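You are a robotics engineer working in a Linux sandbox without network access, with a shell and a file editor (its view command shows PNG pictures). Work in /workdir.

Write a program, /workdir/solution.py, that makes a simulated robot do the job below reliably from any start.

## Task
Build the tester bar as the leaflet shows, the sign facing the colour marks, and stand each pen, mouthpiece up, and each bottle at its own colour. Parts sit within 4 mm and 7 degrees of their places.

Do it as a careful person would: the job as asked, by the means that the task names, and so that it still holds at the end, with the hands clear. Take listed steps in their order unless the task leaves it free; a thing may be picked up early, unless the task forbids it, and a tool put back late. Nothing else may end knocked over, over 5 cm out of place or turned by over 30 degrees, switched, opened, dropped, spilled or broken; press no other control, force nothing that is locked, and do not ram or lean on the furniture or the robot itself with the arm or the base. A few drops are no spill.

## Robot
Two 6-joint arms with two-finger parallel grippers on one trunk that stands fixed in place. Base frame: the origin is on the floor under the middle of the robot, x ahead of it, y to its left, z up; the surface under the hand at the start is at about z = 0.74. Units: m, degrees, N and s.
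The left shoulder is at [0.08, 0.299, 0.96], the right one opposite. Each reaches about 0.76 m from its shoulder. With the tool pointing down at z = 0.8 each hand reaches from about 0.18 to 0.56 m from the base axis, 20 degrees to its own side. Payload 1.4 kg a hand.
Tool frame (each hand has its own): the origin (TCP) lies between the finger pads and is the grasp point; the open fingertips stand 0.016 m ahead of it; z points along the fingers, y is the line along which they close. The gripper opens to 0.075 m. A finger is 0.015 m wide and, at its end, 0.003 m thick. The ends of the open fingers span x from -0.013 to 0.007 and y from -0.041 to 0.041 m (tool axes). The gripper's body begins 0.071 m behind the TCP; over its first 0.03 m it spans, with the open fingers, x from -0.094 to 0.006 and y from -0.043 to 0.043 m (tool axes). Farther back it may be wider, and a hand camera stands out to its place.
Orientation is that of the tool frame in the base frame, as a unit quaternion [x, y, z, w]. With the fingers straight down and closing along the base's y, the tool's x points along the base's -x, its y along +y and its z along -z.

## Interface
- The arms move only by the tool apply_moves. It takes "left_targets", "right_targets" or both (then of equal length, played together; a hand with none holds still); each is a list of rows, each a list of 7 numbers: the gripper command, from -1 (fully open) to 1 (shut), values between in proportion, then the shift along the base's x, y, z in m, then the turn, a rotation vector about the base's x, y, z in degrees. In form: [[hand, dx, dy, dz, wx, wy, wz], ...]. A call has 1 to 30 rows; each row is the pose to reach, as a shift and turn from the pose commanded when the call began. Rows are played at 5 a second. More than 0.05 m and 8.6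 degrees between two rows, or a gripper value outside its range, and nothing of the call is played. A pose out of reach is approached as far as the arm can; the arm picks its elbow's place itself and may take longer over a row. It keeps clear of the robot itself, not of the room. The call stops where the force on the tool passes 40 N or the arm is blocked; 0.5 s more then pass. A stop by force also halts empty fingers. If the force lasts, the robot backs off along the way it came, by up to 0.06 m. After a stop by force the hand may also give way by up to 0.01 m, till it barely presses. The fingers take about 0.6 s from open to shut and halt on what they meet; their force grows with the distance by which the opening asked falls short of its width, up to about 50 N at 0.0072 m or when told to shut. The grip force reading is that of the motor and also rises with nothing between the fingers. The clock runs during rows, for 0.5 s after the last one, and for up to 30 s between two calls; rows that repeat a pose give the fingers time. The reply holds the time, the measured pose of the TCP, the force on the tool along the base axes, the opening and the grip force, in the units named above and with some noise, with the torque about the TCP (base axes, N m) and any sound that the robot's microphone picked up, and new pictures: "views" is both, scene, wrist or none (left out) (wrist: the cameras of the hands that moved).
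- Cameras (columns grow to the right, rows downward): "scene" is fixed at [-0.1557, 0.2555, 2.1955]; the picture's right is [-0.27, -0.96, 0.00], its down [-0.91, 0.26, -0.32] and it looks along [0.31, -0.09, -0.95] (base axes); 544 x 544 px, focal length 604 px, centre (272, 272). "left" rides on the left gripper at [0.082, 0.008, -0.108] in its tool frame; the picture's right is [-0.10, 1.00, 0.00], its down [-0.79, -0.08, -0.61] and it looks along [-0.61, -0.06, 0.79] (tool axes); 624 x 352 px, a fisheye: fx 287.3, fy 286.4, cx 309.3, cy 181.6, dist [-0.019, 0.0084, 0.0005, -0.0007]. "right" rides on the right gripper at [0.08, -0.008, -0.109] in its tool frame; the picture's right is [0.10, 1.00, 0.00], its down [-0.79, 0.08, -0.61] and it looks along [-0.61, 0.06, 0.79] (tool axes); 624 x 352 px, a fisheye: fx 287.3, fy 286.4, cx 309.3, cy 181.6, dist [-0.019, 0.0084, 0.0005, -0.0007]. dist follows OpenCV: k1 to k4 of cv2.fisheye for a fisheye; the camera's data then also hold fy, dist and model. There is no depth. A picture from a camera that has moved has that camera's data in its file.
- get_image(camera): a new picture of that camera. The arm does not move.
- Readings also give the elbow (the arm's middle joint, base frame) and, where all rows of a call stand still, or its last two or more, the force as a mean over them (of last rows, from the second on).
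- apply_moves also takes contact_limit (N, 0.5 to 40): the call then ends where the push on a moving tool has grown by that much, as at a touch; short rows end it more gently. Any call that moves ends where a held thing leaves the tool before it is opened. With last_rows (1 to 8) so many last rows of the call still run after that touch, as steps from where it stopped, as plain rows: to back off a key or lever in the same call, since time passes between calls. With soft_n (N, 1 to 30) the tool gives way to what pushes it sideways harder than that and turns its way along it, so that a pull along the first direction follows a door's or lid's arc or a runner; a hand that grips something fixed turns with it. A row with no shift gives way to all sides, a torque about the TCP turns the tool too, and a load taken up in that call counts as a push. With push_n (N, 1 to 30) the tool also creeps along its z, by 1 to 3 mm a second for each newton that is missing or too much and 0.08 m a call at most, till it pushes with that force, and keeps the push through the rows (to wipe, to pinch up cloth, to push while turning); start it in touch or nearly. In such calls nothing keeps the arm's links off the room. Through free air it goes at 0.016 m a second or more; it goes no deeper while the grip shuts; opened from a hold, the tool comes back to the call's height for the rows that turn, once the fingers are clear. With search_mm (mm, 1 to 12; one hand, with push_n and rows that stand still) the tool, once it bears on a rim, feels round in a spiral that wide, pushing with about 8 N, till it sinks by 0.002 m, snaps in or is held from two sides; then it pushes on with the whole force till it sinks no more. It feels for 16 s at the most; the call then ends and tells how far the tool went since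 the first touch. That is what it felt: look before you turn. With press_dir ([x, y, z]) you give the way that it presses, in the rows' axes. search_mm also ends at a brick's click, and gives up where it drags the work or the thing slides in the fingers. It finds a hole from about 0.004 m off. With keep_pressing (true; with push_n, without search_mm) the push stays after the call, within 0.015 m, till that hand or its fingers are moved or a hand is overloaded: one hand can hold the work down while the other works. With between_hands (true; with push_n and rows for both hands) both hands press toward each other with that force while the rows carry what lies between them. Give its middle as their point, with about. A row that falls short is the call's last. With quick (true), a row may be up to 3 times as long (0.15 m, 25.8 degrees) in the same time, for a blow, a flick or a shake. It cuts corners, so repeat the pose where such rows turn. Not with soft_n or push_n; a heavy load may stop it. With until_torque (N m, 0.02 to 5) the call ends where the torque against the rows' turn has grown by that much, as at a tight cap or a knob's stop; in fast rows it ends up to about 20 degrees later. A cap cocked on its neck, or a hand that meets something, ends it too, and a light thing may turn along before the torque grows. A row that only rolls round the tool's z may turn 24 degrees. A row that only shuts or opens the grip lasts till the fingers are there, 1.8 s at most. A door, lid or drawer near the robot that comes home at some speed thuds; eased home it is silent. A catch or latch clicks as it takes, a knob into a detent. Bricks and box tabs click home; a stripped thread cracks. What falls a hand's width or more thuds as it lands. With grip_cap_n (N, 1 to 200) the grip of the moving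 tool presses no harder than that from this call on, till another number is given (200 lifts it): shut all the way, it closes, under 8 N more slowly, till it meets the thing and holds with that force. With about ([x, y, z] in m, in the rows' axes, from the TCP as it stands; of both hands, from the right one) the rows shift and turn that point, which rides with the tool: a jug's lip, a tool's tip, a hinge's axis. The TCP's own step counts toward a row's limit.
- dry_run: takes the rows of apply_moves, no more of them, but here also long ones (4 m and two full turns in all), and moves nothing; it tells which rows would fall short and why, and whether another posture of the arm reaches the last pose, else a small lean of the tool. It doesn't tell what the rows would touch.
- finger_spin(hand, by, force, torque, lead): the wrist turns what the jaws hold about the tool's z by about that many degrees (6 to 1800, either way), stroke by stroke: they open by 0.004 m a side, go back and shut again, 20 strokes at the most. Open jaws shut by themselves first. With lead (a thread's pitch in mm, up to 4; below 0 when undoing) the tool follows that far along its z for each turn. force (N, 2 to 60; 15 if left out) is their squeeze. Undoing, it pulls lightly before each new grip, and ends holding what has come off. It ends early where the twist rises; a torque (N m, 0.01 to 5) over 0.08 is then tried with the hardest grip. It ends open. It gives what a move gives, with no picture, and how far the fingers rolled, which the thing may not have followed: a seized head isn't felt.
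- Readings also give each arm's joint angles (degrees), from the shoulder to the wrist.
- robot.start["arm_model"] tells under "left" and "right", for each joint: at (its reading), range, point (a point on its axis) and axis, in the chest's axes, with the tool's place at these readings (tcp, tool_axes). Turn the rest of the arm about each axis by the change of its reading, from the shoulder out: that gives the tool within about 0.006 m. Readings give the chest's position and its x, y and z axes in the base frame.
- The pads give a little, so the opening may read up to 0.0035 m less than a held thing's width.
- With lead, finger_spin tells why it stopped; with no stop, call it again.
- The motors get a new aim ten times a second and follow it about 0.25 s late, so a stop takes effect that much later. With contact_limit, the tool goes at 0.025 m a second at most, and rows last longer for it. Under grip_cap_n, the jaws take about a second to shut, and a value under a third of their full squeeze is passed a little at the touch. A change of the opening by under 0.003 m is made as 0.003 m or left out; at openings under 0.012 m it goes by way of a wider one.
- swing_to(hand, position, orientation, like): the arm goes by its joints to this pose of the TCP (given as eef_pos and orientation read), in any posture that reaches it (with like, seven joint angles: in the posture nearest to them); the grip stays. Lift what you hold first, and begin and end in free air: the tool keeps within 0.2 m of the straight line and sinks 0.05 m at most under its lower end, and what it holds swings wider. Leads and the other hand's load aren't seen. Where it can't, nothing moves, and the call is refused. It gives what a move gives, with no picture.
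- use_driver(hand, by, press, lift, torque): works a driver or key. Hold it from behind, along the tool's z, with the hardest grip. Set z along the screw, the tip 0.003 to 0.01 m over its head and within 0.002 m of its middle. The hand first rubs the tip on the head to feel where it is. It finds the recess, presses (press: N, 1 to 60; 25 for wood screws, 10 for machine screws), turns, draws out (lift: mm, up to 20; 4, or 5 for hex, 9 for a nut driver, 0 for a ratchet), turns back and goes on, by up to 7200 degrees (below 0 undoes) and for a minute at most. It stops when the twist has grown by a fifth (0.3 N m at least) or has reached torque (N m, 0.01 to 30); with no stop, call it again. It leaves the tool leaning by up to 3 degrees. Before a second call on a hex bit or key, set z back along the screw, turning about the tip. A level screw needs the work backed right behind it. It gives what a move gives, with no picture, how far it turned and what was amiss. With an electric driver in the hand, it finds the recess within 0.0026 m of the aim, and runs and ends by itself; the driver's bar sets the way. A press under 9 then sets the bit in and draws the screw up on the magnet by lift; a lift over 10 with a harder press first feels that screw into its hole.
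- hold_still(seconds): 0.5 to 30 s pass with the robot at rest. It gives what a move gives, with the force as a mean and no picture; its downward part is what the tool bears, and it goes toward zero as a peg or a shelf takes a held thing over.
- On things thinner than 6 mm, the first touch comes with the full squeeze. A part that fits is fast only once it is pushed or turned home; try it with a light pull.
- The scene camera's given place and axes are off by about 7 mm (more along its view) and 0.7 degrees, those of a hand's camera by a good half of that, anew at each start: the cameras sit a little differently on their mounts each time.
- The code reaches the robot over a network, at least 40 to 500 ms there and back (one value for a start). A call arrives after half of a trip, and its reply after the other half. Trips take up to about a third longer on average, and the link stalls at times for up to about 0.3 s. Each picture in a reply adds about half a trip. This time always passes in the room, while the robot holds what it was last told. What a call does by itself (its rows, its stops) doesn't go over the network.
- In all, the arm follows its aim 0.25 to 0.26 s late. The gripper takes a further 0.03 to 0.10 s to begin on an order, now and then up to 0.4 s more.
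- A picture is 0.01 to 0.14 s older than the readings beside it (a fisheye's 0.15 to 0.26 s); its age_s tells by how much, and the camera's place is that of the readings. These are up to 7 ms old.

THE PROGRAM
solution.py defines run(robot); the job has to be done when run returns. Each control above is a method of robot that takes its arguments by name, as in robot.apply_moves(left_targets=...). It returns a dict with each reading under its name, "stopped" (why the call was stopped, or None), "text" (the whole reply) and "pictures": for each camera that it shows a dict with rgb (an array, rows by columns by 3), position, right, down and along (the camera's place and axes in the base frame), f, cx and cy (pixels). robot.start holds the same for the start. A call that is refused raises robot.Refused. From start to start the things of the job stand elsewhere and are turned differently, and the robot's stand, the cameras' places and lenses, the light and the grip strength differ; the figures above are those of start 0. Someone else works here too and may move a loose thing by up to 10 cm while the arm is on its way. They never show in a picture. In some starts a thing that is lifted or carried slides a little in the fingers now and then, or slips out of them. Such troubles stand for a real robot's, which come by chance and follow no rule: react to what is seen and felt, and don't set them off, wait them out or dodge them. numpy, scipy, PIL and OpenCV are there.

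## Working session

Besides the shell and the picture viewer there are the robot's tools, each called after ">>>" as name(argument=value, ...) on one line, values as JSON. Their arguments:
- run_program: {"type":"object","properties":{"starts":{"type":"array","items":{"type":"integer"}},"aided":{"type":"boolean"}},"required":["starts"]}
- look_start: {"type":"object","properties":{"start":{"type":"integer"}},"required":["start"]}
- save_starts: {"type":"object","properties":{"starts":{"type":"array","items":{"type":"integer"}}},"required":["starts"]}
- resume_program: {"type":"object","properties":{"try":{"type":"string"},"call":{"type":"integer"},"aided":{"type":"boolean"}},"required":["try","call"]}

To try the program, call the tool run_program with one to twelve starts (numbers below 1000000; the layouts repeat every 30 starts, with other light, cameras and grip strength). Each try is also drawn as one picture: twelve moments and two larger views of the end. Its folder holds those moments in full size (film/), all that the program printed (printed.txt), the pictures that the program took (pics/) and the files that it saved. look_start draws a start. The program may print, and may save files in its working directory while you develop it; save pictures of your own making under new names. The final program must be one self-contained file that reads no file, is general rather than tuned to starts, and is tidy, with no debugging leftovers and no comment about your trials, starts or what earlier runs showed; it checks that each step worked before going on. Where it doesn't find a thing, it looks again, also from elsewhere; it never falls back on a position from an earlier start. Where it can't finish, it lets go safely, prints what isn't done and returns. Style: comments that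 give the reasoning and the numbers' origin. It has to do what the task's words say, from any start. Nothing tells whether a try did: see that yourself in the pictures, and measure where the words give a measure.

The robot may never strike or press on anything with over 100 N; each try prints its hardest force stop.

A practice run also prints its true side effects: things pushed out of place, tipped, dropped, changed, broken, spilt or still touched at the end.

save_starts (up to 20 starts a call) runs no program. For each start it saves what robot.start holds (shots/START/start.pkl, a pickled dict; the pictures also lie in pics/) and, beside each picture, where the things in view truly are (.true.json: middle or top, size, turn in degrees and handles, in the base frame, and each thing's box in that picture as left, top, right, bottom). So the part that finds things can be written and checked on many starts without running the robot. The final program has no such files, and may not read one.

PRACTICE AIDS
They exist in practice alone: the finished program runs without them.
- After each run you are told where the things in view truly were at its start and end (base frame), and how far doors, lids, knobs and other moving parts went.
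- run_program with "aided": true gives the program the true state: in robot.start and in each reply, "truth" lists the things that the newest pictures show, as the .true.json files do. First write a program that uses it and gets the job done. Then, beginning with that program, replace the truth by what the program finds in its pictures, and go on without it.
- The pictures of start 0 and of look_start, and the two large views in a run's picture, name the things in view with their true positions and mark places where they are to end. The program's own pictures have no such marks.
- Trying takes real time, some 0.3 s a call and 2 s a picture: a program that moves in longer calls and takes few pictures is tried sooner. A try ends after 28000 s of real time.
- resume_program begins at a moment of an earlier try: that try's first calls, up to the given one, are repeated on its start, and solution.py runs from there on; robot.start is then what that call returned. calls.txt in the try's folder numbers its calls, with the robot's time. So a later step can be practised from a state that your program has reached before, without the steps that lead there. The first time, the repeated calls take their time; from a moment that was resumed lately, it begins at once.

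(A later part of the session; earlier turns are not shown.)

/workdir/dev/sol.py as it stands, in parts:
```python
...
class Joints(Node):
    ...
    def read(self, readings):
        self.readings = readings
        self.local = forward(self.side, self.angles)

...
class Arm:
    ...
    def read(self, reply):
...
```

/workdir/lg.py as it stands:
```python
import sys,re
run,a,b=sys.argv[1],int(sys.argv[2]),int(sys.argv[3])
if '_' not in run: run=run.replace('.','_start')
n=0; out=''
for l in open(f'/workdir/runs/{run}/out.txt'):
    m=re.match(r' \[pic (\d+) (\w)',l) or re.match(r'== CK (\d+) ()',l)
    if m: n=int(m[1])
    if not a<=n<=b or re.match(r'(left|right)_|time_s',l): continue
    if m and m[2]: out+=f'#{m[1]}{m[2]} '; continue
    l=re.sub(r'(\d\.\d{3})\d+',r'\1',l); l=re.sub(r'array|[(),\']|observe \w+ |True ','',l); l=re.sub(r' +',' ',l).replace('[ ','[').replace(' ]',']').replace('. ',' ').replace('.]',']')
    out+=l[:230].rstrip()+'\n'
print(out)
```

```bash
cd /workdir; ls runs; ls runs/016_start4 | head -30; ls runs/016_start4/film; cat runs/016_start4/printed.txt | head; python3 lg.py 016.4 0 700 | head -230
```

```text
002_start1
004_start1
005_start1
006_start1
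007_start1
008_start1
009_start1
010_start1
011_start0
011_start3
012_start0
013_start0
014_start0
015_start1
015_start2
015_start3
015_start4
016_start10
016_start11
016_start12
016_start13
016_start2
016_start3
016_start4
016_start5
016_start6
016_start7
016_start8
016_start9
017_start8
calls.txt
ck_118.pkl
ck_149.pkl
ck_15.pkl
ck_205.pkl
ck_293.pkl
ck_30.pkl
ck_350.pkl
ck_388.pkl
ck_422.pkl
ck_448.pkl
ck_474.pkl
ck_507.pkl
ck_534.pkl
ck_565.pkl
ck_61.pkl
ck_88.pkl
film
film.png
o003.jpg
o005.jpg
o007.jpg
o009.jpg
o011.jpg
o013.jpg
o015.jpg
o018.jpg
o020.jpg
o030.jpg
o032.jpg
00_0s.png
01_57s.png
02_100s.png
03_150s.png
04_222s.png
05_277s.png
06_382s.png
07_471s.png
08_652s.png
09_893s.png
10_993s.png
11_1109s.png
#3s leaflet 0.64; base 0.92; panel block 0.83; shelf rest 0.82; sign block 0.74; pen block 0.82; blue 0.65; red 0.67; yellow 0.74; green 0.58; brown 0.8; [pic 5 right t=45]
unseen [sign block green bottle brown bottle]
#7r unseen [sign block green bottle brown bottle]
#9l unseen [green bottle brown bottle]
#11l unseen []
[green 210 red 214 blue 212 brown 210 yellow 205]
#13r #15r [blue 246 red 264 yellow 261 green 389 brown 569]
== CK 15 next side panel cpu 35
slide 20 [0.381 0.128] -29 0
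#18l approach 0.93 0.008 1.304
#20l approach 0.93 0.007 1.479
base width 0.061 0.075
#30l == CK 30 next side panel cpu 53
plan side panel 0.178 left 0 0 0
#32l approach 0.87 0.004 1.581
#34l approach 0.9 0.005 1.593
width 0.005
#41l 0.76 0.95 [-2 -0.6 39.7] [0 -0.3] 0.3 T [-2 -2 41] 0
#42r 0.71 0.94 [-2.4 -1.5 41.4] [0.1 0] 0.8 T [-2 -2 41] 0
#47l 0.71 0.96 [0.6 -0.4 18.5] [-0.3 -0.1] -0.1 T [1 0 18] 0
#48r 0.7 0.95 [0.5 -1.5 14.1] [-0.2 0.5] 0.0 T [0 -1 18] 0
#52l 0.8 0.96 [-0.7 -0.7 17] [-0.2 0.5] -0.4 T [-1 -1 21] 0
 gate 14 [[0.4 -0.2 -3.6] [0.5 -0.3 -4.4]]
 gate 14 [[0.4 -0.2 -3.6] [0.5 -0.3 -4.4]]
 gate 14 [[0.4 -0.2 -3.6] [0.5 -0.3 -4.4]]
 push [[-0.3 0.0 -2.4] [-0.5 0.1 -2.6]]
#56l 0.83 0.97 [-0.2 0.5 -1.8] [0.3 0.4] 0.4 T [0 1 2] 0
#57r 0.58 0.94 [-0.4 0.3 0.8] [0.3 0.1] 0.5 T [0 1 2] 0
 gate 15 [[0.0 0.4 -14.2] [-0.4 0.6 -14.3]]
#60l placed 0.943 [0.1 -0.1 -0.5] [-0 -0.3] -0.1 T [0 1 0] 0
#61r placed 0.630 [0.2 0 -0.4] [-0.1 -0.5] -0.1 T [0 1 0] 0
== CK 61 next side panel cpu 60
plan side panel 0.189 left 0 0 0
#63l approach 0.85 0.000 0.230
#65l approach 0.86 0.002 0.217
width 0.005
#73l 0.75 0.84 [-1.8 -1.6 35.6] [0.3 0.3] 0.2 T [-2 0 37] 1
#74r 0.86 0.91 [-1.2 -1.1 37.3] [0.1 -0] -0.0 T [-2 0 37] 1
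#77l 0.7 0.91 [0.8 -0.7 18.7] [0.1 -0.4] -0.3 T [1 0 19] 1
#78r 0.57 0.92 [0.8 -0.5 18.8] [0 -0.4] -0.3 T [1 0 19] 1
 gate 14 [[1.9 0.6 -1.7] [1.6 0.8 -1.4]]
 gate 14 [[1.6 1.5 -6.9] [1.4 1.6 -6.2]]
 gate 14 [[1.6 1.5 -6.9] [1.4 1.6 -6.2]]
 push [[1.3 1.1 0.4] [1.4 1.0 1.0]]
#83l 0.71 0.94 [0.2 0.8 -0] [0.2 -0.6] -0.2 T [0 1 1] 1
#84r 0.0 0.91 [-0 0.9 -0] [0.2 -0.7] -0.1 T [0 1 1] 1
 gate 15 [[0.4 0.8 -15.4] [0.5 0.8 -14.7]]
#87l placed 0.965 [0.1 0.1 -0.7] [-0.2 -0.6] -0.1 T [0 1 0] 0
#88r placed 1.0 [0.2 0.1 -0.7] [-0.2 -0.5] -0.2 T [0 1 0] 0
== CK 88 next shelf cpu 66
plan shelf 0.072 left 0 1 0
#90l approach 0.97 0.005 0.271
#92l approach 0.95 0.005 0.359
width 0.041
#99l 0.78 0.86 [0.1 0.2 38] [-0.4 -0] 0.2 T [1 1 38] 0
#100r 0.87 0.88 [0.6 -0.4 37.4] [-0.2 -0.4] 0.2 T [1 1 38] 0
#103l 0.85 0.88 [0.7 -0.7 16.2] [-0.1 -0] -0.2 T [1 0 16] 0
#104r 0.81 0.87 [1.2 -0.9 15.6] [0.1 -0.2] -0.0 T [1 0 16] 0
#108l 0.85 0.88 [0.4 -0.8 15.6] [-0 -0.2] -0.3 T [1 0 16] 0
 gate 12 [[0.2 -0.0 -1.2] [-0.1 -0.4 -3.2]]
 gate 12 [[-1.6 1.0 -4.7] [-1.9 0.5 -8.0]]
 gate 12 [[-1.6 1.0 -4.7] [-1.9 0.5 -8.0]]
 push [[0.8 -0.2 -0.4] [0.6 -0.5 -0.5]]
#113l 0.91 0.9 [0.2 -0.8 0.4] [0 -0.1] -0.2 T [1 0 1] 0
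#114r 0.78 0.86 [0.3 -0.9 -0.2] [0.1 -0.3] -0.1 T [1 0 1] 0
 gate 13 [[-0.2 -0.4 -12.9] [-0.3 -0.6 -13.4]]
#117l placed 0.965 [-0.8 -0.7 0.5] [0 0] -0.1 T [0 0 1] 0
#118r placed 0.979 [-0.4 -1 -0.2] [0.1 -0.8] -0.1 T [0 0 1] 0
== CK 118 next sign cpu 74
plan sign 0.320 left 3 0 0
#120l approach 0.85 0.006 0.887
#122l approach 0.63 0.006 0.936
width 0.003
#128l 0.69 0.85 [0.8 -0.6 56.9] [0.3 -0] 0.4 T [3 1 57] 1
#129r 0.84 0.97 [3 -0.4 56.5] [0.7 -0] 0.2 T [3 1 57] 1
#133l 0.67 0.85 [-0.4 -0.6 37.2] [0.3 -0.1] -0.1 T [0 1 37] 1
#134r 0.82 0.97 [0.1 -0.6 36.9] [0.2 -0] -0.1 T [0 1 37] 1
 gate 34 [[2.8 -1.4 -2.0] [2.9 -1.2 -3.1]]
 gate 34 [[2.1 -1.1 -5.0] [2.0 -1.2 -7.6]]
 gate 34 [[2.1 -1.1 -5.0] [2.0 -1.2 -7.6]]
#138l 0.99 0.85 [2.2 -0.6 8.3] [-1.8 -0.1] 0.0 T [0 1 11] 1
#139r 0.8 0.91 [-0.4 0.2 10.6] [0.1 -0.7] -0.2 T [-1 0 11] 1
 gate 8 [[0.7 0.3 -1.6] [0.4 -0.3 -3.5]]
 gate 8 [[-0.1 0.8 -5.5] [-0.3 0.5 -8.2]]
 gate 8 [[-0.1 0.8 -5.5] [-0.3 0.5 -8.2]]
 push [[1.6 0.1 -0.4] [1.7 0.4 0.1]]
#144l 0.99 0.88 [0.9 -0.5 0.2] [-0.1 0.3] 0.0 T [1 1 1] 1
#145r 0.82 0.98 [1 -0.2 0.4] [-0.1 0.2] 0.0 T [1 1 1] 1
 gate 8 [[0.8 -0.5 -8.3] [0.8 -0.3 -7.9]]
#148l placed 0.942 [0.3 -0.2 0] [-0.4 -0.7] 0.0 T [1 0 0] 0
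#149r placed 0.778 [0.7 -0.2 -0.3] [-0.2 -0.8] -0.0 T [1 0 0] 0
== CK 149 next green pen cpu 84
plan green pen 0.309 right 2 29 0
#151r approach 0.9 0.000 0.631
#153r approach 0.9 0.001 0.556
width 0.012
#161r 0.79 0.96 [-1.3 -1.5 82.3] [-0.1 1] -0.0 T [-2 1 83] 1
#162l 0.83 0.85 [-1.1 -1.6 82.8] [-0.2 1.1] -0.1 T [-2 1 83] 1
#167r 0.81 0.96 [-0.4 -2.2 62.2] [-0 0.1] 0.3 T [0 -1 63] 0
#168l 0.75 0.84 [-0.3 -2.3 62.4] [-0.1 0] 0.2 T [0 -1 63] 0
 gate 60 [[2.1 2.6 1.5]]
 gate 60 [[3.3 4.6 -0.1]]
 gate 60 [[3.3 4.6 -0.1]]
#175r 0.8 0.96 [0.1 -3.2 63.2] [-0 -0.1] 0.2 T [0 -2 64] 0
#176l 0.75 0.88 [0.2 -3 63.4] [-0 -0.3] 0.2 T [0 -1 64] 0
#180r 0.81 0.96 [0.3 -0.8 62] [-0.1 -0.2] 0.1 T [0 0 62] 0
 gate 60 [[-1.5 -0.5 -4.1]]
 gate 60 [[-1.5 -0.5 -4.1]]
 gate 60 [[-1.5 -0.5 -4.1]]
#188r 0.72 0.93 [0.4 -1 5.8] [-0.1 -0.1] 0.0 T [1 -1 6] 0
#189l 0.6 0.85 [0.3 -1.5 6] [-0.1 -0] -0.0 T [1 -1 6] 0
#196r 0.77 0.92 [0.5 0.8 10.5] [-0.1 -0.4] 0.1 T [1 1 11] 1
 gate 6 [[-0.1 -0.1 -0.2]]
 gate 6 [[0.4 -2.1 -4.9]]
 gate 6 [[0.4 -2.1 -4.9]]
#200r 0.71 0.92 [0.4 -0.1 0.4] [-0.1 0.2] 0.1 T [0 0 1] 0
#201l 0.85 0.84 [0.3 -0.5 0.2] [-0.1 0.2] 0.0 T [0 0 1] 0
 gate 6 [[0.1 -0.6 -6.3]]
#204r placed 0.747 [0.4 0.3 -0.6] [0 -0.3] -0.0 T [1 -1 0] 0
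#205l placed 0.657 [0.4 0.1 -0.1] [0 -0.7] -0.0 T [1 -1 0] 0
== CK 205 next red pen cpu 95
plan red pen 0.277 right 2 29 0
#207r approach 0.92 0.000 0.211
#209r approach 0.91 0.000 0.243
width 0.012
#215r 0.77 0.91 [3.7 -5.5 84] [0.1 1.2] -0.8 T [4 -3 84] 1
#216l 0.93 0.86 [3.6 -5.5 84.3] [0.1 1] -0.8 T [4 -3 84] 1
#223r 0.71 0.92 [-1.5 -1.3 59.4] [0.1 0.2] 0.3 T [-1 -1 60] 0
#224l 0.94 0.86 [-1.4 -1.2 59.6] [0.1 0.2] 0.3 T [-1 -1 60] 0
 gate 60 [[2.1 3.1 1.9]]
 gate 60 [[1.0 2.8 -0.1]]
 gate 60 [[3.9 4.5 -0.2]]
#232r 0.74 0.92 [-0.6 -1.7 61.4] [-0.3 0.2] 0.2 T [0 0 62] 0
#233l 1.0 0.85 [-0.5 -2 61.7] [-0.3 0.2] 0.1 T [0 0 62] 0
 gate 60 [[-1.0 -1.5 1.8]]
 gate 60 [[-2.2 -1.9 -0.2]]
 gate 60 [[-8.5 -13.9 -17.4]]
#243r 0.69 0.71 [0.7 -5.1 5.7] [0.1 0.8] 1.7 T [0 7 7] 1
#244l 0.64 0.63 [-0.2 -2.3 5.4] [0.1 1] 1.8 T [0 7 7] 1
#251r 0.71 0.74 [0.3 -3.8 6] [0.5 0.2] -0.2 T [0 8 7] 1
#258r 0.73 0.76 [0.7 -2.8 10.8] [0.4 -0.1] -1.2 T [1 8 13] 1
 gate 6 [[2.7 1.9 0.5]]
 gate 6 [[2.2 1.0 -1.7]]
 gate 6 [[4.5 2.7 -1.3]]
#270r 0.7 0.87 [-1.9 1.9 10.6] [0.1 0.1] -1.3 T [-2 2 11] 0
#271l 0.79 0.83 [-1.8 1.4 11.1] [0.1 -0] -1.4 T [-2 2 12] 0
#278r 0.74 0.92 [-1.4 2 10] [-0.3 -0.4] 0.5 T [-2 2 11] 0
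#284r 0.74 0.92 [-1.7 0.8 9.7] [-0.3 -0.5] 0.6 T [-2 0 10] 1
 gate 6 [[1.0 2.3 3.3]]
 gate 6 [[-1.0 -0.4 -6.7]]
 gate 6 [[-1.0 -0.4 -6.7]]
#288r 0.7 0.91 [-0.4 0.9 0.2] [-0.2 -0.4] 0.5 T [0 -1 1] 0
#289l 0.79 0.85 [-0.2 0.3 0.6] [-0.2 -0.4] 0.4 T [0 -1 1] 0
 gate 6 [[0.0 0.4 -5.9]]
#292r placed 0.75 [-0.2 0.8 -0.4] [-0.3 -0.1] 0.1 T [-1 0 0] 0
#293l placed 0.709 [-0.1 0.6 -0.1] [-0.2 -0.3] 0.1 T [-1 0 0] 0
== CK 293 next blue pen cpu 114
plan blue pen 1.084 right 3 29 0
#295r approach 0.91 0.000 0.107
#297r approach 0.93 0.000 0.163
width 0.012
#303r 0.77 0.91 [3 -2.5 84.6] [-0.1 1.4] -0.5 T [4 -1 85] 1
#304l 1.0 0.85 [2.8 -2.3 84.7] [-0 1.1] -0.5 T [4 -1 85] 1
#309r 0.76 0.9 [-1 -1.1 62] [-0 0.2] -0.0 T [-1 -1 62] 0
#310l 0.92 0.85 [-1.1 -1.1 62.2] [-0 0.1] -0.1 T [-1 -1 62] 0
 gate 60 [[-1.1 -0.9 0.3]]
 gate 60 [[-0.8 -2.4 -0.9]]
 gate 60 [[-11.7 -17.0 -22.4]]
#320r 0.7 0.73 [0.4 0.6 5.6] [0.1 0.4] 1.8 T [1 7 7] 1
#321l 0.81 0.72 [0.1 -0.5 5.8] [0.2 0.1] 1.7 T [1 7 7] 1
 gate 6 [[0.0 -0.2 -0.7]]
 gate 6 [[-0.2 -0.8 -1.4]]
 gate 6 [[1.6 -0.3 -1.3]]
#333r 0.68 0.88 [-1.1 0.9 7.3] [0.3 -0] -0.2 T [0 5 8] 1
#334l 0.9 0.85 [-0.5 2.6 7.4] [0.3 0.2] -0.0 T [0 5 8] 1
#337r 0.75 0.89 [-1.5 1.2 10.2] [0.2 0.4] 0.5 T [-1 2 11] 1
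#341r 0.76 0.89 [-1.3 0.3 9.7] [0 0.5] 0.6 T [-1 1 10] 1
 gate 6 [[0.2 1.7 2.9]]
 gate 6 [[-0.5 1.0 -6.3]]
 gate 6 [[-0.5 1.0 -6.3]]
#345r 0.75 0.9 [-0.5 3.8 0.2] [0.1 -1.1] 0.4 T [0 1 1] 1
#346l 0.0 0.86 [-0.7 3.8 0.2] [0.1 -1.1] 0.2 T [0 1 1] 1
 gate 6 [[1.3 3.6 -6.3]]
#349r placed 0.701 [-0.2 1.7 -0.2] [-0.3 -0.4] 0.0 T [-1 1 0] 0
#350l placed 0.731 [-0.1 1.5 0] [-0.2 -0.6] 0.0 T [-1 1 0] 0
== CK 350 next brown pen cpu 133
plan brown pen 1.463 right 3 29 0
#352r approach 0.92 0.000 0.147
#354r approach 0.95 0.000 0.194
width 0.012
#361r 0.76 0.86 [0.1 -0.7 83.8] [-0.2 1.1] 0.2 T [1 2 84] 1
#368r 0.76 0.85 [-0.5 0.8 64.3] [0 -0.1] -0.2 T [1 2 65] 1
#372r 0.77 0.86 [-0.7 -0.8 62.2] [0.1 0.2] -0.2 T [0 1 63] 0
 gate 60 [[0.2 -0.4 -3.0]]
 gate 60 [[0.2 -0.4 -3.0]]
 gate 60 [[0.2 -0.4 -3.0]]
#380r 0.74 0.87 [-0.2 -0.6 7.5] [-0.1 -0.1] 0.1 T [0 -1 8] 0
 gate 6 [[-0.5 -0.0 0.2]]
 gate 6 [[-2.0 0.1 -3.6]]
 gate 6 [[-2.0 0.1 -3.6]]
 push [[-0.1 -0.2 -0.7]]
#385r 0.69 0.87 [-0.1 -0 -0.1] [-0.1 -0.2] 0.2 T [0 -1 1] 1
 gate 6 [[-0.1 0.0 -6.6]]
#388r placed 0.733 [-0.1 0.4 -0.2] [-0.1 -0.3] 0.0 T [0 1 0] 0
== CK 388 next yellow pen cpu 143
plan yellow pen 1.129 right 3 29 0
#390r approach 0.95 0.002 0.439
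#392r approach 0.98 0.001 0.344
width 0.012
#398r 0.78 0.84 [-0.5 -5.7 84.5] [0.4 1] -0.3 T [0 -4 85] 1
#399l 0.91 0.82 [-1 -5.8 84.6] [0.4 1] -0.4 T [0 -4 85] 1
#403r 0.67 0.83 [0.1 -1.4 60.7] [-0.2 0.2] 0.0 T [0 0 61] 0
#404l 0.9 0.81 [-0.3 -1.8 60.9] [-0.2 0.3] -0.0 T [0 0 61] 0
 gate 60 [[-0.3 -0.6 -1.8]]
 gate 60 [[-1.8 -1.9 -5.9]]
 gate 60 [[-1.8 -1.9 -5.9]]
#409r 0.66 0.83 [-1.5 0.3 7.9] [-0.1 0.2] 0.4 T [-1 1 9] 0
#410l 0.94 0.83 [-1.3 0.5 8.4] [-0.1 -0.6] 0.3 T [-1 1 9] 0
#413r 0.67 0.85 [-1.2 0.2 8.2] [-0.1 0.2] 0.4 T [-1 1 9] 0
 gate 6 [[-0.1 0.8 -1.7]]
 gate 6 [[-1.7 -1.4 -7.1]]
 gate 6 [[-1.7 -1.4 -7.1]]
#417r 0.58 0.84 [-0.2 -0.3 0.2] [-0.2 0.4] 0.3 T [0 1 1] 0
#418l 1.0 0.82 [-0.4 -0.7 0.3] [-0.2 0.4] 0.2 T [0 1 1] 0
 gate 6 [[-0.7 -0.4 -6.2]]
#421r placed 0.555 [-0.1 -0.1 0] [-0.2 -0.2] 0.1 T [-1 0 0] 0
#422l placed 0.829 [-0.1 -0.2 0.3] [-0.1 -0.6] 0.1 T [-1 0 0] 0
== CK 422 next blue bottle cpu 157
plan blue bottle 2.082 right 1 6 0
#424r approach 0.8 0.000 0.008
```

```bash
cd /workdir; python3 lg.py 016.4 422 700 | head -130
```

```text
#422l placed 0.829 [-0.1 -0.2 0.3] [-0.1 -0.6] 0.1 T [-1 0 0] 0
== CK 422 next blue bottle cpu 157
plan blue bottle 2.082 right 1 6 0
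#424r approach 0.8 0.000 0.008
#426r approach 0.83 0.004 0.020
width 0.020
#432r 0.75 0.91 [2.8 -4 35.6] [0.8 -2.9] -0.1 T [3 -4 36] 1
#433l 0.92 0.81 [3 -4.2 35.9] [0.7 -3.1] -0.2 T [3 -4 36] 1
#438r 0.8 0.91 [0.6 0.9 14.1] [-0.3 0.5] -0.1 T [0 2 15] 4
#439l 0.77 0.83 [0.4 0.6 14.1] [-0.3 0.5] -0.1 T [0 2 15] 4
 gate 10 [[1.2 0.4 -3.9]]
 gate 10 [[1.2 0.4 -3.9]]
 gate 10 [[1.2 0.4 -3.9]]
 push [[0.7 -0.1 0.4]]
#443r 0.73 0.9 [-0.1 0.7 0.6] [-0.2 0.5] 0.0 T [0 2 2] 3
#444l 0.0 0.83 [-0.1 0.5 0.6] [-0.2 0.5] -0.1 T [0 2 2] 3
 gate 11 [[0.2 0.4 -10.4]]
#447r placed 0.743 [-0.1 -0.3 0.1] [0 -0.9] 0.0 T [0 1 1] 0
#448l placed 0.869 [-0.1 -0.1 -0.1] [-0 -0.6] 0.1 T [0 1 1] 0
== CK 448 next red bottle cpu 165
plan red bottle 3.519 right 1 8 0
#450r approach 0.8 0.003 0.016
#452r approach 0.8 0.005 0.024
width 0.020
#460r 0.71 0.9 [1.1 -3 33.6] [-0.1 -0.1] 0.4 T [1 -5 35] 0
#461l 0.83 0.83 [1.6 -3.3 34.2] [-0 -0.6] 0.3 T [1 -5 35] 0
#463r 0.77 0.92 [-0.4 -0.4 15.1] [0.1 -0.2] 0.2 T [0 -1 17] 1
#464l 0.58 0.84 [-0.3 -0.5 15.3] [0.1 -0.3] 0.2 T [0 -1 18] 1
 gate 10 [[-0.4 0.9 -1.9]]
 gate 10 [[-0.2 -0.2 -2.5]]
 gate 10 [[-4.1 -4.8 -11.2]]
#469r 0.7 0.9 [0.6 1.3 -0.5] [0.6 1.9] 1.5 T [1 2 2] 3
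#470l 0.0 0.85 [0.9 1.2 -0.4] [0.6 1.9] 1.5 T [1 2 2] 3
 gate 11 [[1.4 0.5 -11.4]]
#473r placed 0.725 [0.2 0.1 -0.5] [0.6 -0.9] 0.5 T [1 1 1] 0
#474l placed 0.76 [0.3 -0.1 -0.4] [0.7 -1.1] 0.6 T [1 1 1] 0
== CK 474 next yellow bottle cpu 175
plan yellow bottle 1.821 right 1 1 0
#476r approach 0.78 0.000 0.003
#478r approach 0.83 0.000 0.020
width 0.020
#484r 0.6 0.89 [-0.5 -2.8 31.8] [-0.2 -0.2] 0.1 T [0 -3 33] 1
#485l 0.61 0.86 [-0.8 -5.1 33.5] [-0.2 2.5] 0.0 T [0 -4 33] 1
#487r 0.69 0.9 [-1.1 1.1 14.3] [-0.1 -4.3] 0.3 T [-1 0 16] 2
#488l 0.71 0.84 [-0.9 1.4 6.3] [-0.1 -3.8] 0.2 T [-1 0 15] 2
#490r 0.59 0.89 [-0.6 1.2 20.1] [0.1 0.8] 0.0 T [0 1 22] 2
#497r 0.65 0.9 [0.4 0.9 14.5] [-0.1 0.2] -0.1 T [1 1 17] 1
 gate 10 [[0.9 0.0 -1.9]]
 gate 10 [[-0.1 -0.2 -3.2]]
 gate 10 [[-0.1 -0.2 -3.2]]
 push [[-0.2 0.7 -0.1]]
#502r 0.63 0.85 [0.3 -5 0.6] [0.1 4.2] -0.0 T [0 0 3] 1
#503l 0.0 0.85 [0.3 -5 0.6] [0.1 4.2] -0.1 T [1 1 3] 1
 gate 11 [[-2.4 -4.4 -10.4]]
#506r placed 0.551 [0.2 -1.7 -0.2] [0.2 0.2] -0.0 T [0 0 1] 0
#507l placed 0.348 [0.2 -1.7 -0.2] [0.2 0.2] -0.0 T [0 0 1] 0
== CK 507 next green bottle cpu 187
plan green bottle 3.068 right 1 8 0
#509r approach 0.84 0.003 0.017
#511r approach 0.79 0.004 0.021
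width 0.020
#518r 0.71 0.9 [2.6 -2.8 32.7] [0.2 -0.2] 0.3 T [3 -4 34] 0
#519l 0.83 0.8 [3.1 -3.3 33.3] [0.3 -0.7] 0.3 T [3 -4 34] 1
#523r 0.79 0.88 [-0.1 -0.3 11.9] [0.1 -0.2] -0.0 T [1 0 14] 1
#524l 0.92 0.81 [0.2 -0.6 12.1] [0.1 -0.3] 0.0 T [1 0 14] 1
 gate 10 [[0.4 0.9 -2.2]]
 gate 10 [[-0.5 -0.2 -5.1]]
 gate 10 [[-0.5 -0.2 -5.1]]
 push [[-0.2 0.8 -0.2]]
#529r 0.73 0.85 [-0.4 0.9 -0.4] [0 0.2] 0.0 T [-1 1 2] 1
#530l 0.0 0.81 [-0.7 0.7 -0.4] [0 0.3] 0.0 T [-1 1 2] 1
 gate 11 [[-0.2 1.0 -11.4]]
#533r placed 0.75 [-0.4 -0 -0.4] [-0.2 -0.9] 0.1 T [0 1 1] 0
#534l placed 0.875 [-0.4 -0 -0.3] [-0.2 -1.1] 0.1 T [0 1 1] 0
== CK 534 next brown bottle cpu 199
plan brown bottle 2.996 right 1 5 0
#537r approach 0.81 0.004 0.035
#539r approach 0.76 0.003 0.049
width 0.020
#549r 0.68 0.86 [1.7 -4.6 34.3] [-0.3 -0.2] 0.0 T [1 -5 35] 1
#550l 0.92 0.79 [2.1 -5.2 34.7] [-0.2 -0.4] 0.1 T [1 -5 35] 1
#553r 0.76 0.86 [0.4 -0.3 13.6] [-0.1 0] 0.1 T [0 0 15] 1
#554l 0.69 0.81 [0.7 -0.4 13.9] [-0.1 -0.1] 0.1 T [0 0 16] 1
 gate 10 [[0.7 1.5 -3.2]]
 gate 10 [[0.7 1.5 -3.2]]
 gate 10 [[0.7 1.5 -3.2]]
 push [[1.0 1.0 0.1]]
#558r 0.66 0.86 [-0.3 1.3 -0.1] [0 0.1] 0.1 T [0 3 2] 2
#559l 0.0 0.85 [-0.1 1 -0.1] [0 0.1] 0.1 T [0 3 2] 2
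 gate 11 [[0.5 0.9 -11.1]]
#562r placed 0.594 [-0.5 0.3 -0.3] [0 -0.7] 0.1 T [0 1 1] 0
#563l placed 0.862 [-0.5 0.5 -0.3] [0 -0.9] 0.1 T [0 1 1] 0
DONE 14
== CK 565 end cpu 210
wall 1816
```

View /workdir/runs/016_start4/film.png

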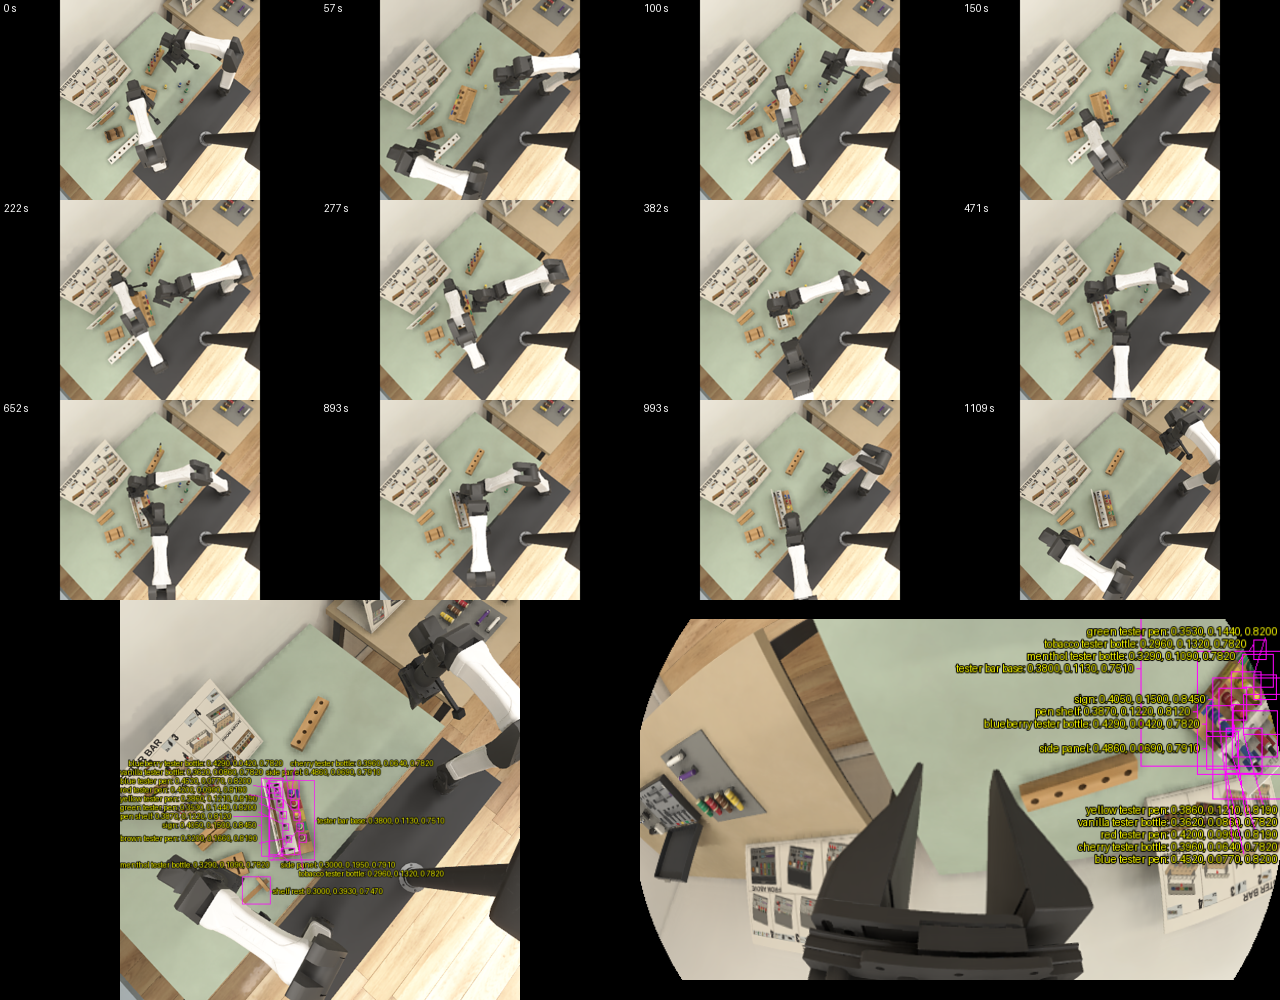

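```bash
cd /workdir; df -h . | tail -1; du -sh runs/016_start4; ls -la runs/016_start4/ck_205.pkl; cat dev/draw.py; head -c 1500 runs/016_start4/calls.txt; ls runs/016_start4/pics | head -5
python3 - <<'E'
import re,glob
for s in range(2,14):
    L=open(f'/workdir/runs/016_start{s}/out.txt').read().split('\n'); out=[]
    for i,l in enumerate(L):
        if l.startswith('plan '): name=' '.join(l.split()[1:3]); first=True
        if l.startswith('observe') and first:
            first=False
            m=re.findall(r'\[([^\]]*)\]',l)
            out.append(name[:9]+':'+re.sub(r'[ ,]+',',',m[0].strip())+'/'+re.sub(r'[ ,]+',',',m[1].strip())+'/T'+(l.split(']')[-1].strip(' ,)')))
    print(s,' | '.join(o for o in out))
E
```

```text
/dev/vda        252G  4.6G   77G   6% /
165M	runs/016_start4
-rw-r--r-- 1 agent agent 6469914 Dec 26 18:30 runs/016_start4/ck_205.pkl
from sol import *
def overlay(B,pic,scale=1.5,bodies=None):
    al=B.bodies(); e=Edges(pic,al,bodies or al)
    im=cv2.resize(pic.rgb[...,::-1],None,fx=scale,fy=scale,interpolation=cv2.INTER_CUBIC)
    if len(e.owner):
        t,f=e.measure(pic,1.5); px=pic.pixels(e.world()); ok=f&(abs(((t-px)*e.across).sum(1))<1)
        for p,k in zip(px,ok): cv2.circle(im,tuple(((p+.5)*scale-.5).round().astype(int).tolist()),0 if scale<2 else 1,(255,255,0) if k else (255,0,255),-1 if scale>=2 else 2)
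    return im[::-1,::-1].copy() if pic.dist is not None else im
def tile(ims,cols):
    h=max(i.shape[0] for i in ims); w=max(i.shape[1] for i in ims)
    ims=[np.pad(i,((0,h-i.shape[0]),(0,w-i.shape[1]),(0,0))) for i in ims]
    while len(ims)%cols: ims.append(np.zeros_like(ims[0]))
    return np.vstack([np.hstack(ims[i:i+cols]) for i in range(0,len(ims),cols)])
def set_truth(B,s,err=(0,0),mm=5):
    from tscene import truth_of
    for r,t in truth_of(B,s).items():
        B.stand(r,flat(t['centre'][0]+err[0],t['centre'][1]+err[1],t['yaw'],r.world[2,3]),mm,2.5)
def load(f):
    import json
    from PIL import Image
    d=json.load(open(f[:-4]+'.json')); d=d.get('camera',d) if isinstance(d.get('camera'),dict) else d
    d['rgb']=np.array(Image.open(f).convert('RGB')); return d
def picfile(run,n):
    """file of the picture taken in call n"""
    import glob
    k=sum('get_image' in l for l in open(run+'/calls.txt').readlines()[:n])
    return sorted(f for f in glob.glob(run+'/pics/*.png') if '/000_' not in f)[k-1]
def wire(pic,bodies,scale,im=None,col=(0,255,255)):
    if im is None: im=cv2.resize((255*(pic.rgb[...,::-1]/255)**.55).astype('u1'),None,fx=scale,fy=scale,interpolation=cv2.INTER_CUBIC)
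    for b in bodies:
        for s in b.solids:
            S=Solid(s.corners/MM,None)
            for p in pic.pixels(apply(b.world,S.samples[::2,0])): cv2.circle(im,tuple(((p+.5)*scale-.5).round().astype(int).tolist()),1,col,-1)
    return im
1 6.7 s apply_moves
2 12.0 s apply_moves
3 12.2 s get_image
4 44.9 s apply_moves
5 45.2 s get_image
6 51.2 s apply_moves
7 51.5 s get_image
8 57.2 s apply_moves
9 57.6 s get_image
10 61.1 s apply_moves
11 61.4 s get_image
12 64.4 s apply_moves
13 64.8 s get_image
14 66.9 s apply_moves
15 67.2 s get_image
16 82.6 s apply_moves
17 86.6 s apply_moves
18 86.9 s get_image
19 90.6 s apply_moves
20 90.9 s get_image
21 92.7 s apply_moves
22 94.4 s apply_moves
23 100.2 s apply_moves
24 106.1 s apply_moves
25 111.7 s apply_moves
26 117.4 s apply_moves
27 118.6 s apply_moves
28 119.8 s apply_moves
29 123.3 s apply_moves
30 123.5 s get_image
31 131.9 s apply_moves
32 132.2 s get_image
33 134.4 s apply_moves
34 134.8 s get_image
35 136.7 s apply_moves
36 138.5 s apply_moves
37 141.2 s apply_moves
38 145.8 s apply_moves
39 150.0 s apply_moves
40 155.9 s apply_moves
41 156.2 s get_image
42 157.2 s get_image
43 159.7 s apply_moves
44 161.2 s apply_moves
45 162.6 s apply_moves
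46 164.0 s apply_moves
47 164.3 s get_image
48 165.5 s get_image
49 167.9 s apply_moves
50 169.3 s apply_moves
51 170.8 s apply_moves
52 171.1 s get_image
53 173.7 s apply_moves
54 175.5 s apply_moves
55 176.7 s apply_moves
56 177.0 s get_image
57 178.1 s get_image
58 180.0 s apply_moves
59 183.0 s apply_moves
60 183.3 s get_image
61 183.9 s get_image
62 191.0 s apply_moves
63 191.3 s get_image
64 193.5 s apply_moves
65 193.8 s get_image
66 196.4 s apply_moves
67 198.2 s apply_moves
68 200.8 s apply_moves
69 208.8 s app000_left.json
000_left.png
000_right.json
000_right.png
000_scene.json
2 side pane:-0.1,7.6,43.5/0.2,-2.6/T1 | side pane:-4.1,0.4,41.2/0.3,-1.2/T1 | shelf 0.1:-2.6,1.9,38.9/-0.,-0.6/T0 | sign 6.28:-1.5,0.2,60.7/2.9,-0.5/T1 | green pen:-1.2,-5.1,84.6/-0.1,1./T0 | red pen:0.3,-5.,83.5/0.,2./T0 | blue pen:-2.4,-3.4,85.9/-0.,1.6/T0 | brown pen:-1.,-2.8,87.1/-0.5,1.5/T1 | brown pen:-2.3,2.2,86./0.3,-0.6/T3
3 side pane:0.4,-1.4,40.3/0.3,0.6/T2 | side pane:0.7,4.2,37.8/-0.4,-0.4/T0 | shelf 0.0:-0.8,3.,36.3/0.2,0.2/T0 | sign 0.41:-2.2,3.4,60.5/2.2,-0./T1 | green pen:-0.3,-4.6,81.5/-0.5,0.8/T1 | red pen:3.6,-4.8,82.5/-0.2,1.1/T1 | blue pen:6.,-3.4,83.9/-0.8,1.2/T1 | brown pen:0.7,-6.6,81.8/-0.3,1.8/T1 | yellow pe:-0.7,-6.6,79.3/0.3,1.9/T1 | blue bott:0.8,4.2,37.6/0.6,-4.4/T1 | red bottl:-2.6,-2.3,31./0.1,-0.6/T1 | yellow bo:2.2,1.4,35.5/0.3,-1.3/T1 | green bot:0.1,-0.5,34.2/0.3,-4.1/T0
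4 side pane:-2.,-0.6,39.7/0.,-0.3/T0 | side pane:-1.8,-1.6,35.6/0.3,0.3/T1 | shelf 0.0:0.1,0.2,38./-0.4,-0./T0 | sign 0.32:0.8,-0.6,56.9/0.3,-0./T1 | green pen:-1.3,-1.5,82.3/-0.1,1./T1 | red pen:3.7,-5.5,84./0.1,1.2/T1 | blue pen:3.,-2.5,84.6/-0.1,1.4/T1 | brown pen:0.1,-0.7,83.8/-0.2,1.1/T1 | yellow pe:-0.5,-5.7,84.5/0.4,1./T1 | blue bott:2.8,-4.,35.6/0.8,-2.9/T1 | red bottl:1.1,-3.,33.6/-0.1,-0.1/T0 | yellow bo:-0.5,-2.8,31.8/-0.2,-0.2/T1 | green bot:2.6,-2.8,32.7/0.2,-0.2/T0 | brown bot:1.7,-4.6,34.3/-0.3,-0.2/T1
5 side pane:-0.7,2.4,43.5/-0.2,-0.5/T0 | side pane:1.,0.5,41.1/0.,-0.9/T1 | shelf 0.1:-1.6,-0.8,37.5/0.1,-0.4/T0 | sign 3.20:4.5,2.6,56.7/-0.9,-1.2/T1 | sign 0.53:2.2,8.2,24.8/0.7,5.3/T5 | sign 0.58:-1.3,-0.4,57.3/-0.4,-0.3/T1 | green pen:1.1,-5.4,80.9/0.,0.9/T0 | green pen:-0.8,-4.8,84./0.,9.1/T8 | red pen:-4.5,-9.1,85.3/-0.2,0.8/T1 | red pen:0.5,-2.2,67.4/0.,4.9/T4 | blue pen:-4.8,-10.,85.5/0.1,0.8/T1
6 side pane:-1.2,0.4,40.3/-0.1,0.1/T0 | side pane:-0.5,1.1,39.1/0.,-0.6/T0 | side pane:-2.2,-2.2,38.1/-0.4,0.4/T0 | shelf 0.1:1.5,-2.1,36./-0.5,0.5/T1 | sign 0.78:5.8,-0.4,62.9/-4.8,-1.4/T1 | green pen:0.2,-5.1,85.6/-0.4,0.7/T1 | red pen:2.2,-0.7,84.5/-0.2,0.8/T1 | blue pen:1.7,-0.7,85.4/-0.2,1./T1 | brown pen:1.6,0.4,86.6/-0.4,0.7/T1 | yellow pe:2.8,-0.9,84.8/-0.7,0.5/T1 | blue bott:-0.4,0.7,35.2/0.,-0.4/T1 | red bottl:0.4,-0.5,35.1/0.,0.8/T0
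7 red bottl:325.7,41.1,12.5/0.6,-0.3/T0 | side pane:-1.3,-1.2,39.1/0.2,-1.3/T1 | side pane:2.6,3.3,38.9/-0.3,-0.4/T0 | shelf 0.0:3.1,0.2,37.5/-0.8,-0./T2 | shelf 0.0:-4.1,1.3,18.5/-9.,-0.2/T9 | shelf 0.0:-6.2,-1.4,18.8/-8.2,-0.8/T8 | shelf 0.0:5.2,-1.6,25.9/-4.3,-1.1/T5
8 
9 side pane:-0.9,-1.3,38.9/0.2,0.5/T0 | side pane:0.8,-2.3,38.4/-0.1,0.1/T0 | shelf 0.1:-0.1,0.5,29.2/-1.5,0.3/T2 | sign 1.75:1.7,-0.5,59.9/-0.4,-0.4/T1 | green pen:0.4,-6.8,81.4/-0.2,1.4/T1 | red pen:-0.4,-4.4,80.9/-0.5,1.5/T1 | blue pen:3.4,-2.7,84.3/-0.5,1.4/T1 | brown pen:2.7,-6.8,81.1/-0.7,1.8/T2 | yellow pe:-2.9,-6.1,80.8/0.6,1.5/T1 | blue bott:-0.,-0.7,32.5/0.,-1.9/T1 | red bottl:2.4,-3.8,33./-0.,-0.4/T1
10 side pane:0.6,-1.8,40.5/-0.3,-0.6/T0 | side pane:0.7,-0.4,41.7/-0.2,-0.7/T0 | shelf 0.2:-0.3,0.8,38.8/0.2,-0.3/T1 | sign 0.61:7.3,-2.1,64.1/-5.1,0.4/T1 | sign 0.33:-3.9,0.6,45.3/8.2,-0.4/T18 | sign 0.34:0.1,-0.9,57.5/-0.1,0.1/T15 | green pen:-3.,-7.,85./0.2,1.2/T1 | red pen:3.,-2.7,84.6/-0.2,0.6/T1 | blue pen:2.7,-5.,83.7/-0.,1.4/T1 | brown pen:0.,-3.4,81.8/0.,1.4/T1 | yellow pe:0.3,-5.3,83.2/0.4,1.2/T0 | blue bott:-0.6,-2.,34.2/0.1,0.1/T0 | red bottl:0.7,-4.,34.8/0.1,1.4/T2 | yellow bo:-0.2,-1.1,32.6/0.2,-0.6/T1 | green bot:0.9,-2.4,32.7/-0.2,0.1/T1 | brown bot:-0.7,-2.1,35.1/0.,0./T0
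11 side pane:-1.5,-1.3,39.8/0.3,-0.2/T0 | side pane:-0.4,-0.4,34.2/0.5,-0.3/T1 | shelf 2.0:0.5,3.3,35./0.2,0.1/T0 | sign 0.49:5.5,0.1,49.5/-5.6,-0.7/T1 | green pen:2.4,-3.8,80.2/-0.3,0.9/T1 | red pen:5.7,-1.2,85.8/-0.3,0.5/T0 | blue pen:2.5,-5.4,83.5/0.1,1.7/T1 | brown pen:3.3,-3.4,81.9/-0.4,1.6/T1 | yellow pe:0.2,-6.5,81.2/-0.1,1.4/T1 | yellow pe:-1.1,-1.6,82.6/0.1,1.1/T1 | blue bott:3.3,-1.3,32.9/0.3,-1.7/T1 | red bottl:-0.5,-1.4,31.6/0.5,-0.5/T1 | yellow bo:-1.9,-2.2,29.7/0.5,0.4/T3 | green bot:0.3,1.9,33.7/-0.,-1.8/T0 | brown bot:0.4,-5.3,30./0.1,-2.2/T2
12 side pane:-6.1,1.8,37.1/0.7,-0.4/T1 | side pane:-2.8,0.5,32.9/0.5,-0.2/T1 | shelf 0.1:-1.,1.4,35./-0.,-0./T1 | sign 2.96:-13.9,0.6,59.6/9.5,0.3/T1 | green pen:4.5,-3.4,83.9/-1.,0.5/T1 | red pen:2.1,-4.1,82.3/0.,1.3/T1 | blue pen:2.7,-3.6,84.7/-0.2,0.8/T1 | brown pen:1.3,-3.2,83.1/-0.3,1./T1 | yellow pe:-1.9,-5.,84.5/-0.1,1./T1 | blue bott:1.9,-0.4,34.4/0.,-1.4/T1 | red bottl:2.1,-5.7,34.8/-0.3,-3.7/T1
13 side pane:-1.4,-2.1,40.9/0.1,0.5/T1 | side pane:0.5,-1.7,38.2/-0.2,-0.6/T0 | shelf 0.0:0.8,-3.1,33.8/-0.4,0.4/T1 | sign 3.64:7.,0.4,55./-4.6,-0.3/T0 | green pen:-0.7,-2.2,85.3/-0.,0.9/T1 | red pen:1.8,-3.1,86.1/-0.6,0.9/T1 | blue pen:3.4,-1.3,83.7/-0.2,1./T0 | brown pen:2.3,-2.4,84.6/-0.6,0.8/T1 | yellow pe:2.5,2.1,79.2/-0.2,-3.3/T1 | blue bott:-0.3,-2.1,34.2/-0.1,-0.3/T0 | red bottl:0.5,-2.6,34.1/0.2,-1.1/T1 | yellow bo:1.8,-3.2,35.2/0.4,-2.9/T1
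```

```bash
cd /workdir; python3 - <<'E'
import re,glob,collections,ast
C=collections.defaultdict(collections.Counter)
for s in range(2,14):
    L=open(f'/workdir/runs/016_start{s}/out.txt').read().split('\n')
    G=[]; name=None
    def flush():
        global G
        if len(G)==3:
            g=G[0][0]; ok=[max(p[2] for p in m)<-2.8 for _,m in G]
            st='creep' if ok[0] else 'press' if ok[1] else 'wiggle' if ok[2] else 'fail'
            big=max(abs(v) for p in G[2][1] for v in p[:2])>5
            C[name,g][st+('*' if big else '')]+=1
        G=[]
    for l in L:
        if l.startswith('  gate'):
            m=re.match(r'  gate (\d+) (.*)',l); G.append((int(m[1]),ast.literal_eval(m[2])))
        else:
            flush()
            if l.startswith('plan '): name=[k for k in('panel','shelf','sign','pen','bottle') if k in l][0]
for k,v in C.items(): print(k,dict(v))
E
grep -h -o "out of reach[^\n]\{0,200\}" runs/017_start8/*.txt | head -3; python3 lg.py 016.8 0 60 | cut -c1-150 | head -30
```

```text
('panel', 14) {'press': 11, 'fail': 5, 'creep': 11, 'wiggle': 1, 'fail*': 2}
('shelf', 12) {'creep': 5, 'press': 5}
('sign', 34) {'press': 10, 'creep': 4}
('sign', 8) {'fail': 3, 'press': 7, 'creep': 4, 'wiggle': 1}
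('pen', 60) {'creep': 27, 'press': 19, 'fail*': 1, 'wiggle': 1, 'fail': 3, 'wiggle*': 2}
('pen', 6) {'creep': 25, 'fail*': 5, 'fail': 17, 'press': 22}
('bottle', 10) {'wiggle': 2, 'fail': 3, 'press': 9, 'creep': 15}
out of reach, approached as far as the arm ca
out of reach, approached as far as the arm ca
#3s leaflet 0.65; base 0.92; panel block 0.84; shelf rest 0.79; sign block 0.77; pen block 0.86; blue 0.63; red 0.69; yellow 0.76; green 0.57; brown 0
unseen [red bottle yellow bottle]
#7r unseen [red bottle yellow bottle]
#9l unseen [red bottle]
#11l unseen []
[green 189 red 200 blue 207 brown 221 yellow 225]
#13r #15r [blue 240 red 386 yellow 737 green 263 brown 232]
== CK 15 next side panel cpu 33
slide 5 [0.4 0.15] -36 0
#18r approach 0.99 0.003 0.861
#20r approach 0.95 0.004 0.795
base width 0.061 0.075
#27r == CK 27 next side panel cpu 47
plan side panel 0.126 left 0 0 0
#29l approach 0.95 0.006 0.881
#48l approach 0.85 0.008 1.021
width 0.0
the fingers missed the side panel
```

```bash
cd /workdir; grep -h -B1 -A1 "out of reach" runs/017_start8/out.txt runs/017_start8/printed.txt | cut -c1-420 | head -12; cat dev/tplan.py; cat solution.py | head -30
```

```text
left_elbow: [0.0621, 0.2991, 1.223]
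left hand out of reach, approached as far as the arm can: row 1 (row 1: the arm would meet the other arm; short by 0.007 m and 2.0 degrees)
right_eef_pos: [0.3465, 0.1452, 0.8108]
--
chest position: [0.0002, 0.0001, 0.96]
chest axes: [[1.0, 0.0, 0.0], [0.0, 1.0, 0.0], [0.0, 0.0, 1.0]] dict_keys(['stopped', 'text', 'time_s', 'left_eef_pos', 'left_orientation', 'left_wrist_force', 'left_wrist_torque', 'left_grip_width', 'left_gripper_force', 'left_joint angles', 'left_elbow', 'left hand out of reach, approached as far as the arm can', 'right_eef_pos', 'right_orientation', 'right_wrist_force', 'right_wrist_torque', 'right_grip_width', 'r
[19.4342 -3.2593 92.8227 85.5781 90.2804 -0.1694] 0.018362592790166717
import sys; sys.path.insert(0,'/workdir/dev')
from draw import *
import pickle,time
LF={**pickle.load(open('dev/leaflets0.pkl','rb')),**pickle.load(open('dev/leaflets15.pkl','rb'))}
LF[6]=flat(.66,.1,-93,.74); LF[10]=flat(.62,.2,-90,.74); LF[16]=flat(.611,.358,-99,.74)
def setup(s,cls=Planner):
    class R: start=pickle.load(open(f'shots/{s}/start.pkl','rb'))
    P=cls(R); B=P.bench; set_truth(B,s); B.stand(B.leaflet,LF[s],5,2)
    for p,c in zip(B.pens,['green','red','blue','brown','yellow']): p.paint(c)
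    if yaw_of(B.pens[0].parent.world)>0: print('flip')
    B.measure_table(Picture(R.start['pictures']['scene'],P.overhead)); return P,B
def plot(P,way,s):
    B=P.bench; im=np.full((330,480,3),255,'u1'); px=lambda p:np.c_[(.75-p[:,1])*400,(.9-p[:,0])*400].astype(int)
    g=np.stack(np.meshgrid(.75-np.arange(480)/400,.9-np.arange(330)/400)[::-1],-1); im[B.over_table(g)>0]=(215,235,215)
    for r in B.roots: cv2.polylines(im,[px(P.outline(r))],True,(0,0,0))
    c=np.array([[-.13,-.06,0],[.13,-.06,0],[.13,.06,0],[-.13,.06,0]])
    for W in way[1::2]: cv2.polylines(im,[px(apply(W,c))],True,(200,170,170))
    cv2.polylines(im,[px(apply(way[-1],c))],True,(0,0,255),2); cv2.putText(im,str(s),(3,20),0,.7,(0,0,255),2); return im
if __name__=='__main__':
  ims=[]
  for s in map(int,sys.argv[1:]):
    P,B=setup(s); t=time.time(); parts=[*B.panels,B.shelf,B.sign,*B.pens,*B.bottles]
    try:
        way,block=P.plan_slide(parts); im=plot(P,way,s); g=way[-1]; n=[]; w=way; t=time.time()-t
        for b in block: b.lost=True
        while len(w)>1:
            B.stand(B.base,w[0],1,1); arm,op,grip,ww=P.plan_stroke(w); n.append(arm.side[0]+str(len(ww)-1)); w=w[len(ww)-1:]
        print(s,'%.0fs'%t,g[:2,3].round(2),round(yaw_of(g)),'steps',len(way),'block',len(block),n,'cost %.1f'%P.rehearse(parts,g,block),flush=True)
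    except Trouble as e: print(s,e,flush=True); im=plot(P,[B.base.world],s)
    ims.append(im)
  cv2.imwrite('v/p%s.png'%sys.argv[1],tile(ims,4))
import sys; sys.path.insert(0,'/workdir/dev')
from devrun import *
def run(robot):
    J=begin(robot,'/workdir/runs/016_start8/ck_27.pkl')
    part=J.parts[0]; plan=J.choose(part,J.bench.base.world@J.seat(part)); arm=plan.arm; kind=KINDS[part.name]
    goal=arm.solve(part.world@kind.pick_poses[plan.grasp,plan.pick][0]); arm.grip=kind.opening
    spare,way=J.route(arm,goal); o=J.other(arm).joints.angles
    print(spare,arm.joints.angles,way,o)
    w=[arm.joints.angles,*way]
    for a,b in zip(w,w[1:]): print([round(J.gap(arm,q,o)*1000) for q in np.linspace(a,b,15)])
    J.travel(arm,goal); print(J.robot.last['text'], J.robot.last.keys())
    print(arm.joints.angles,J.gap(arm,arm.joints.angles,o))
```

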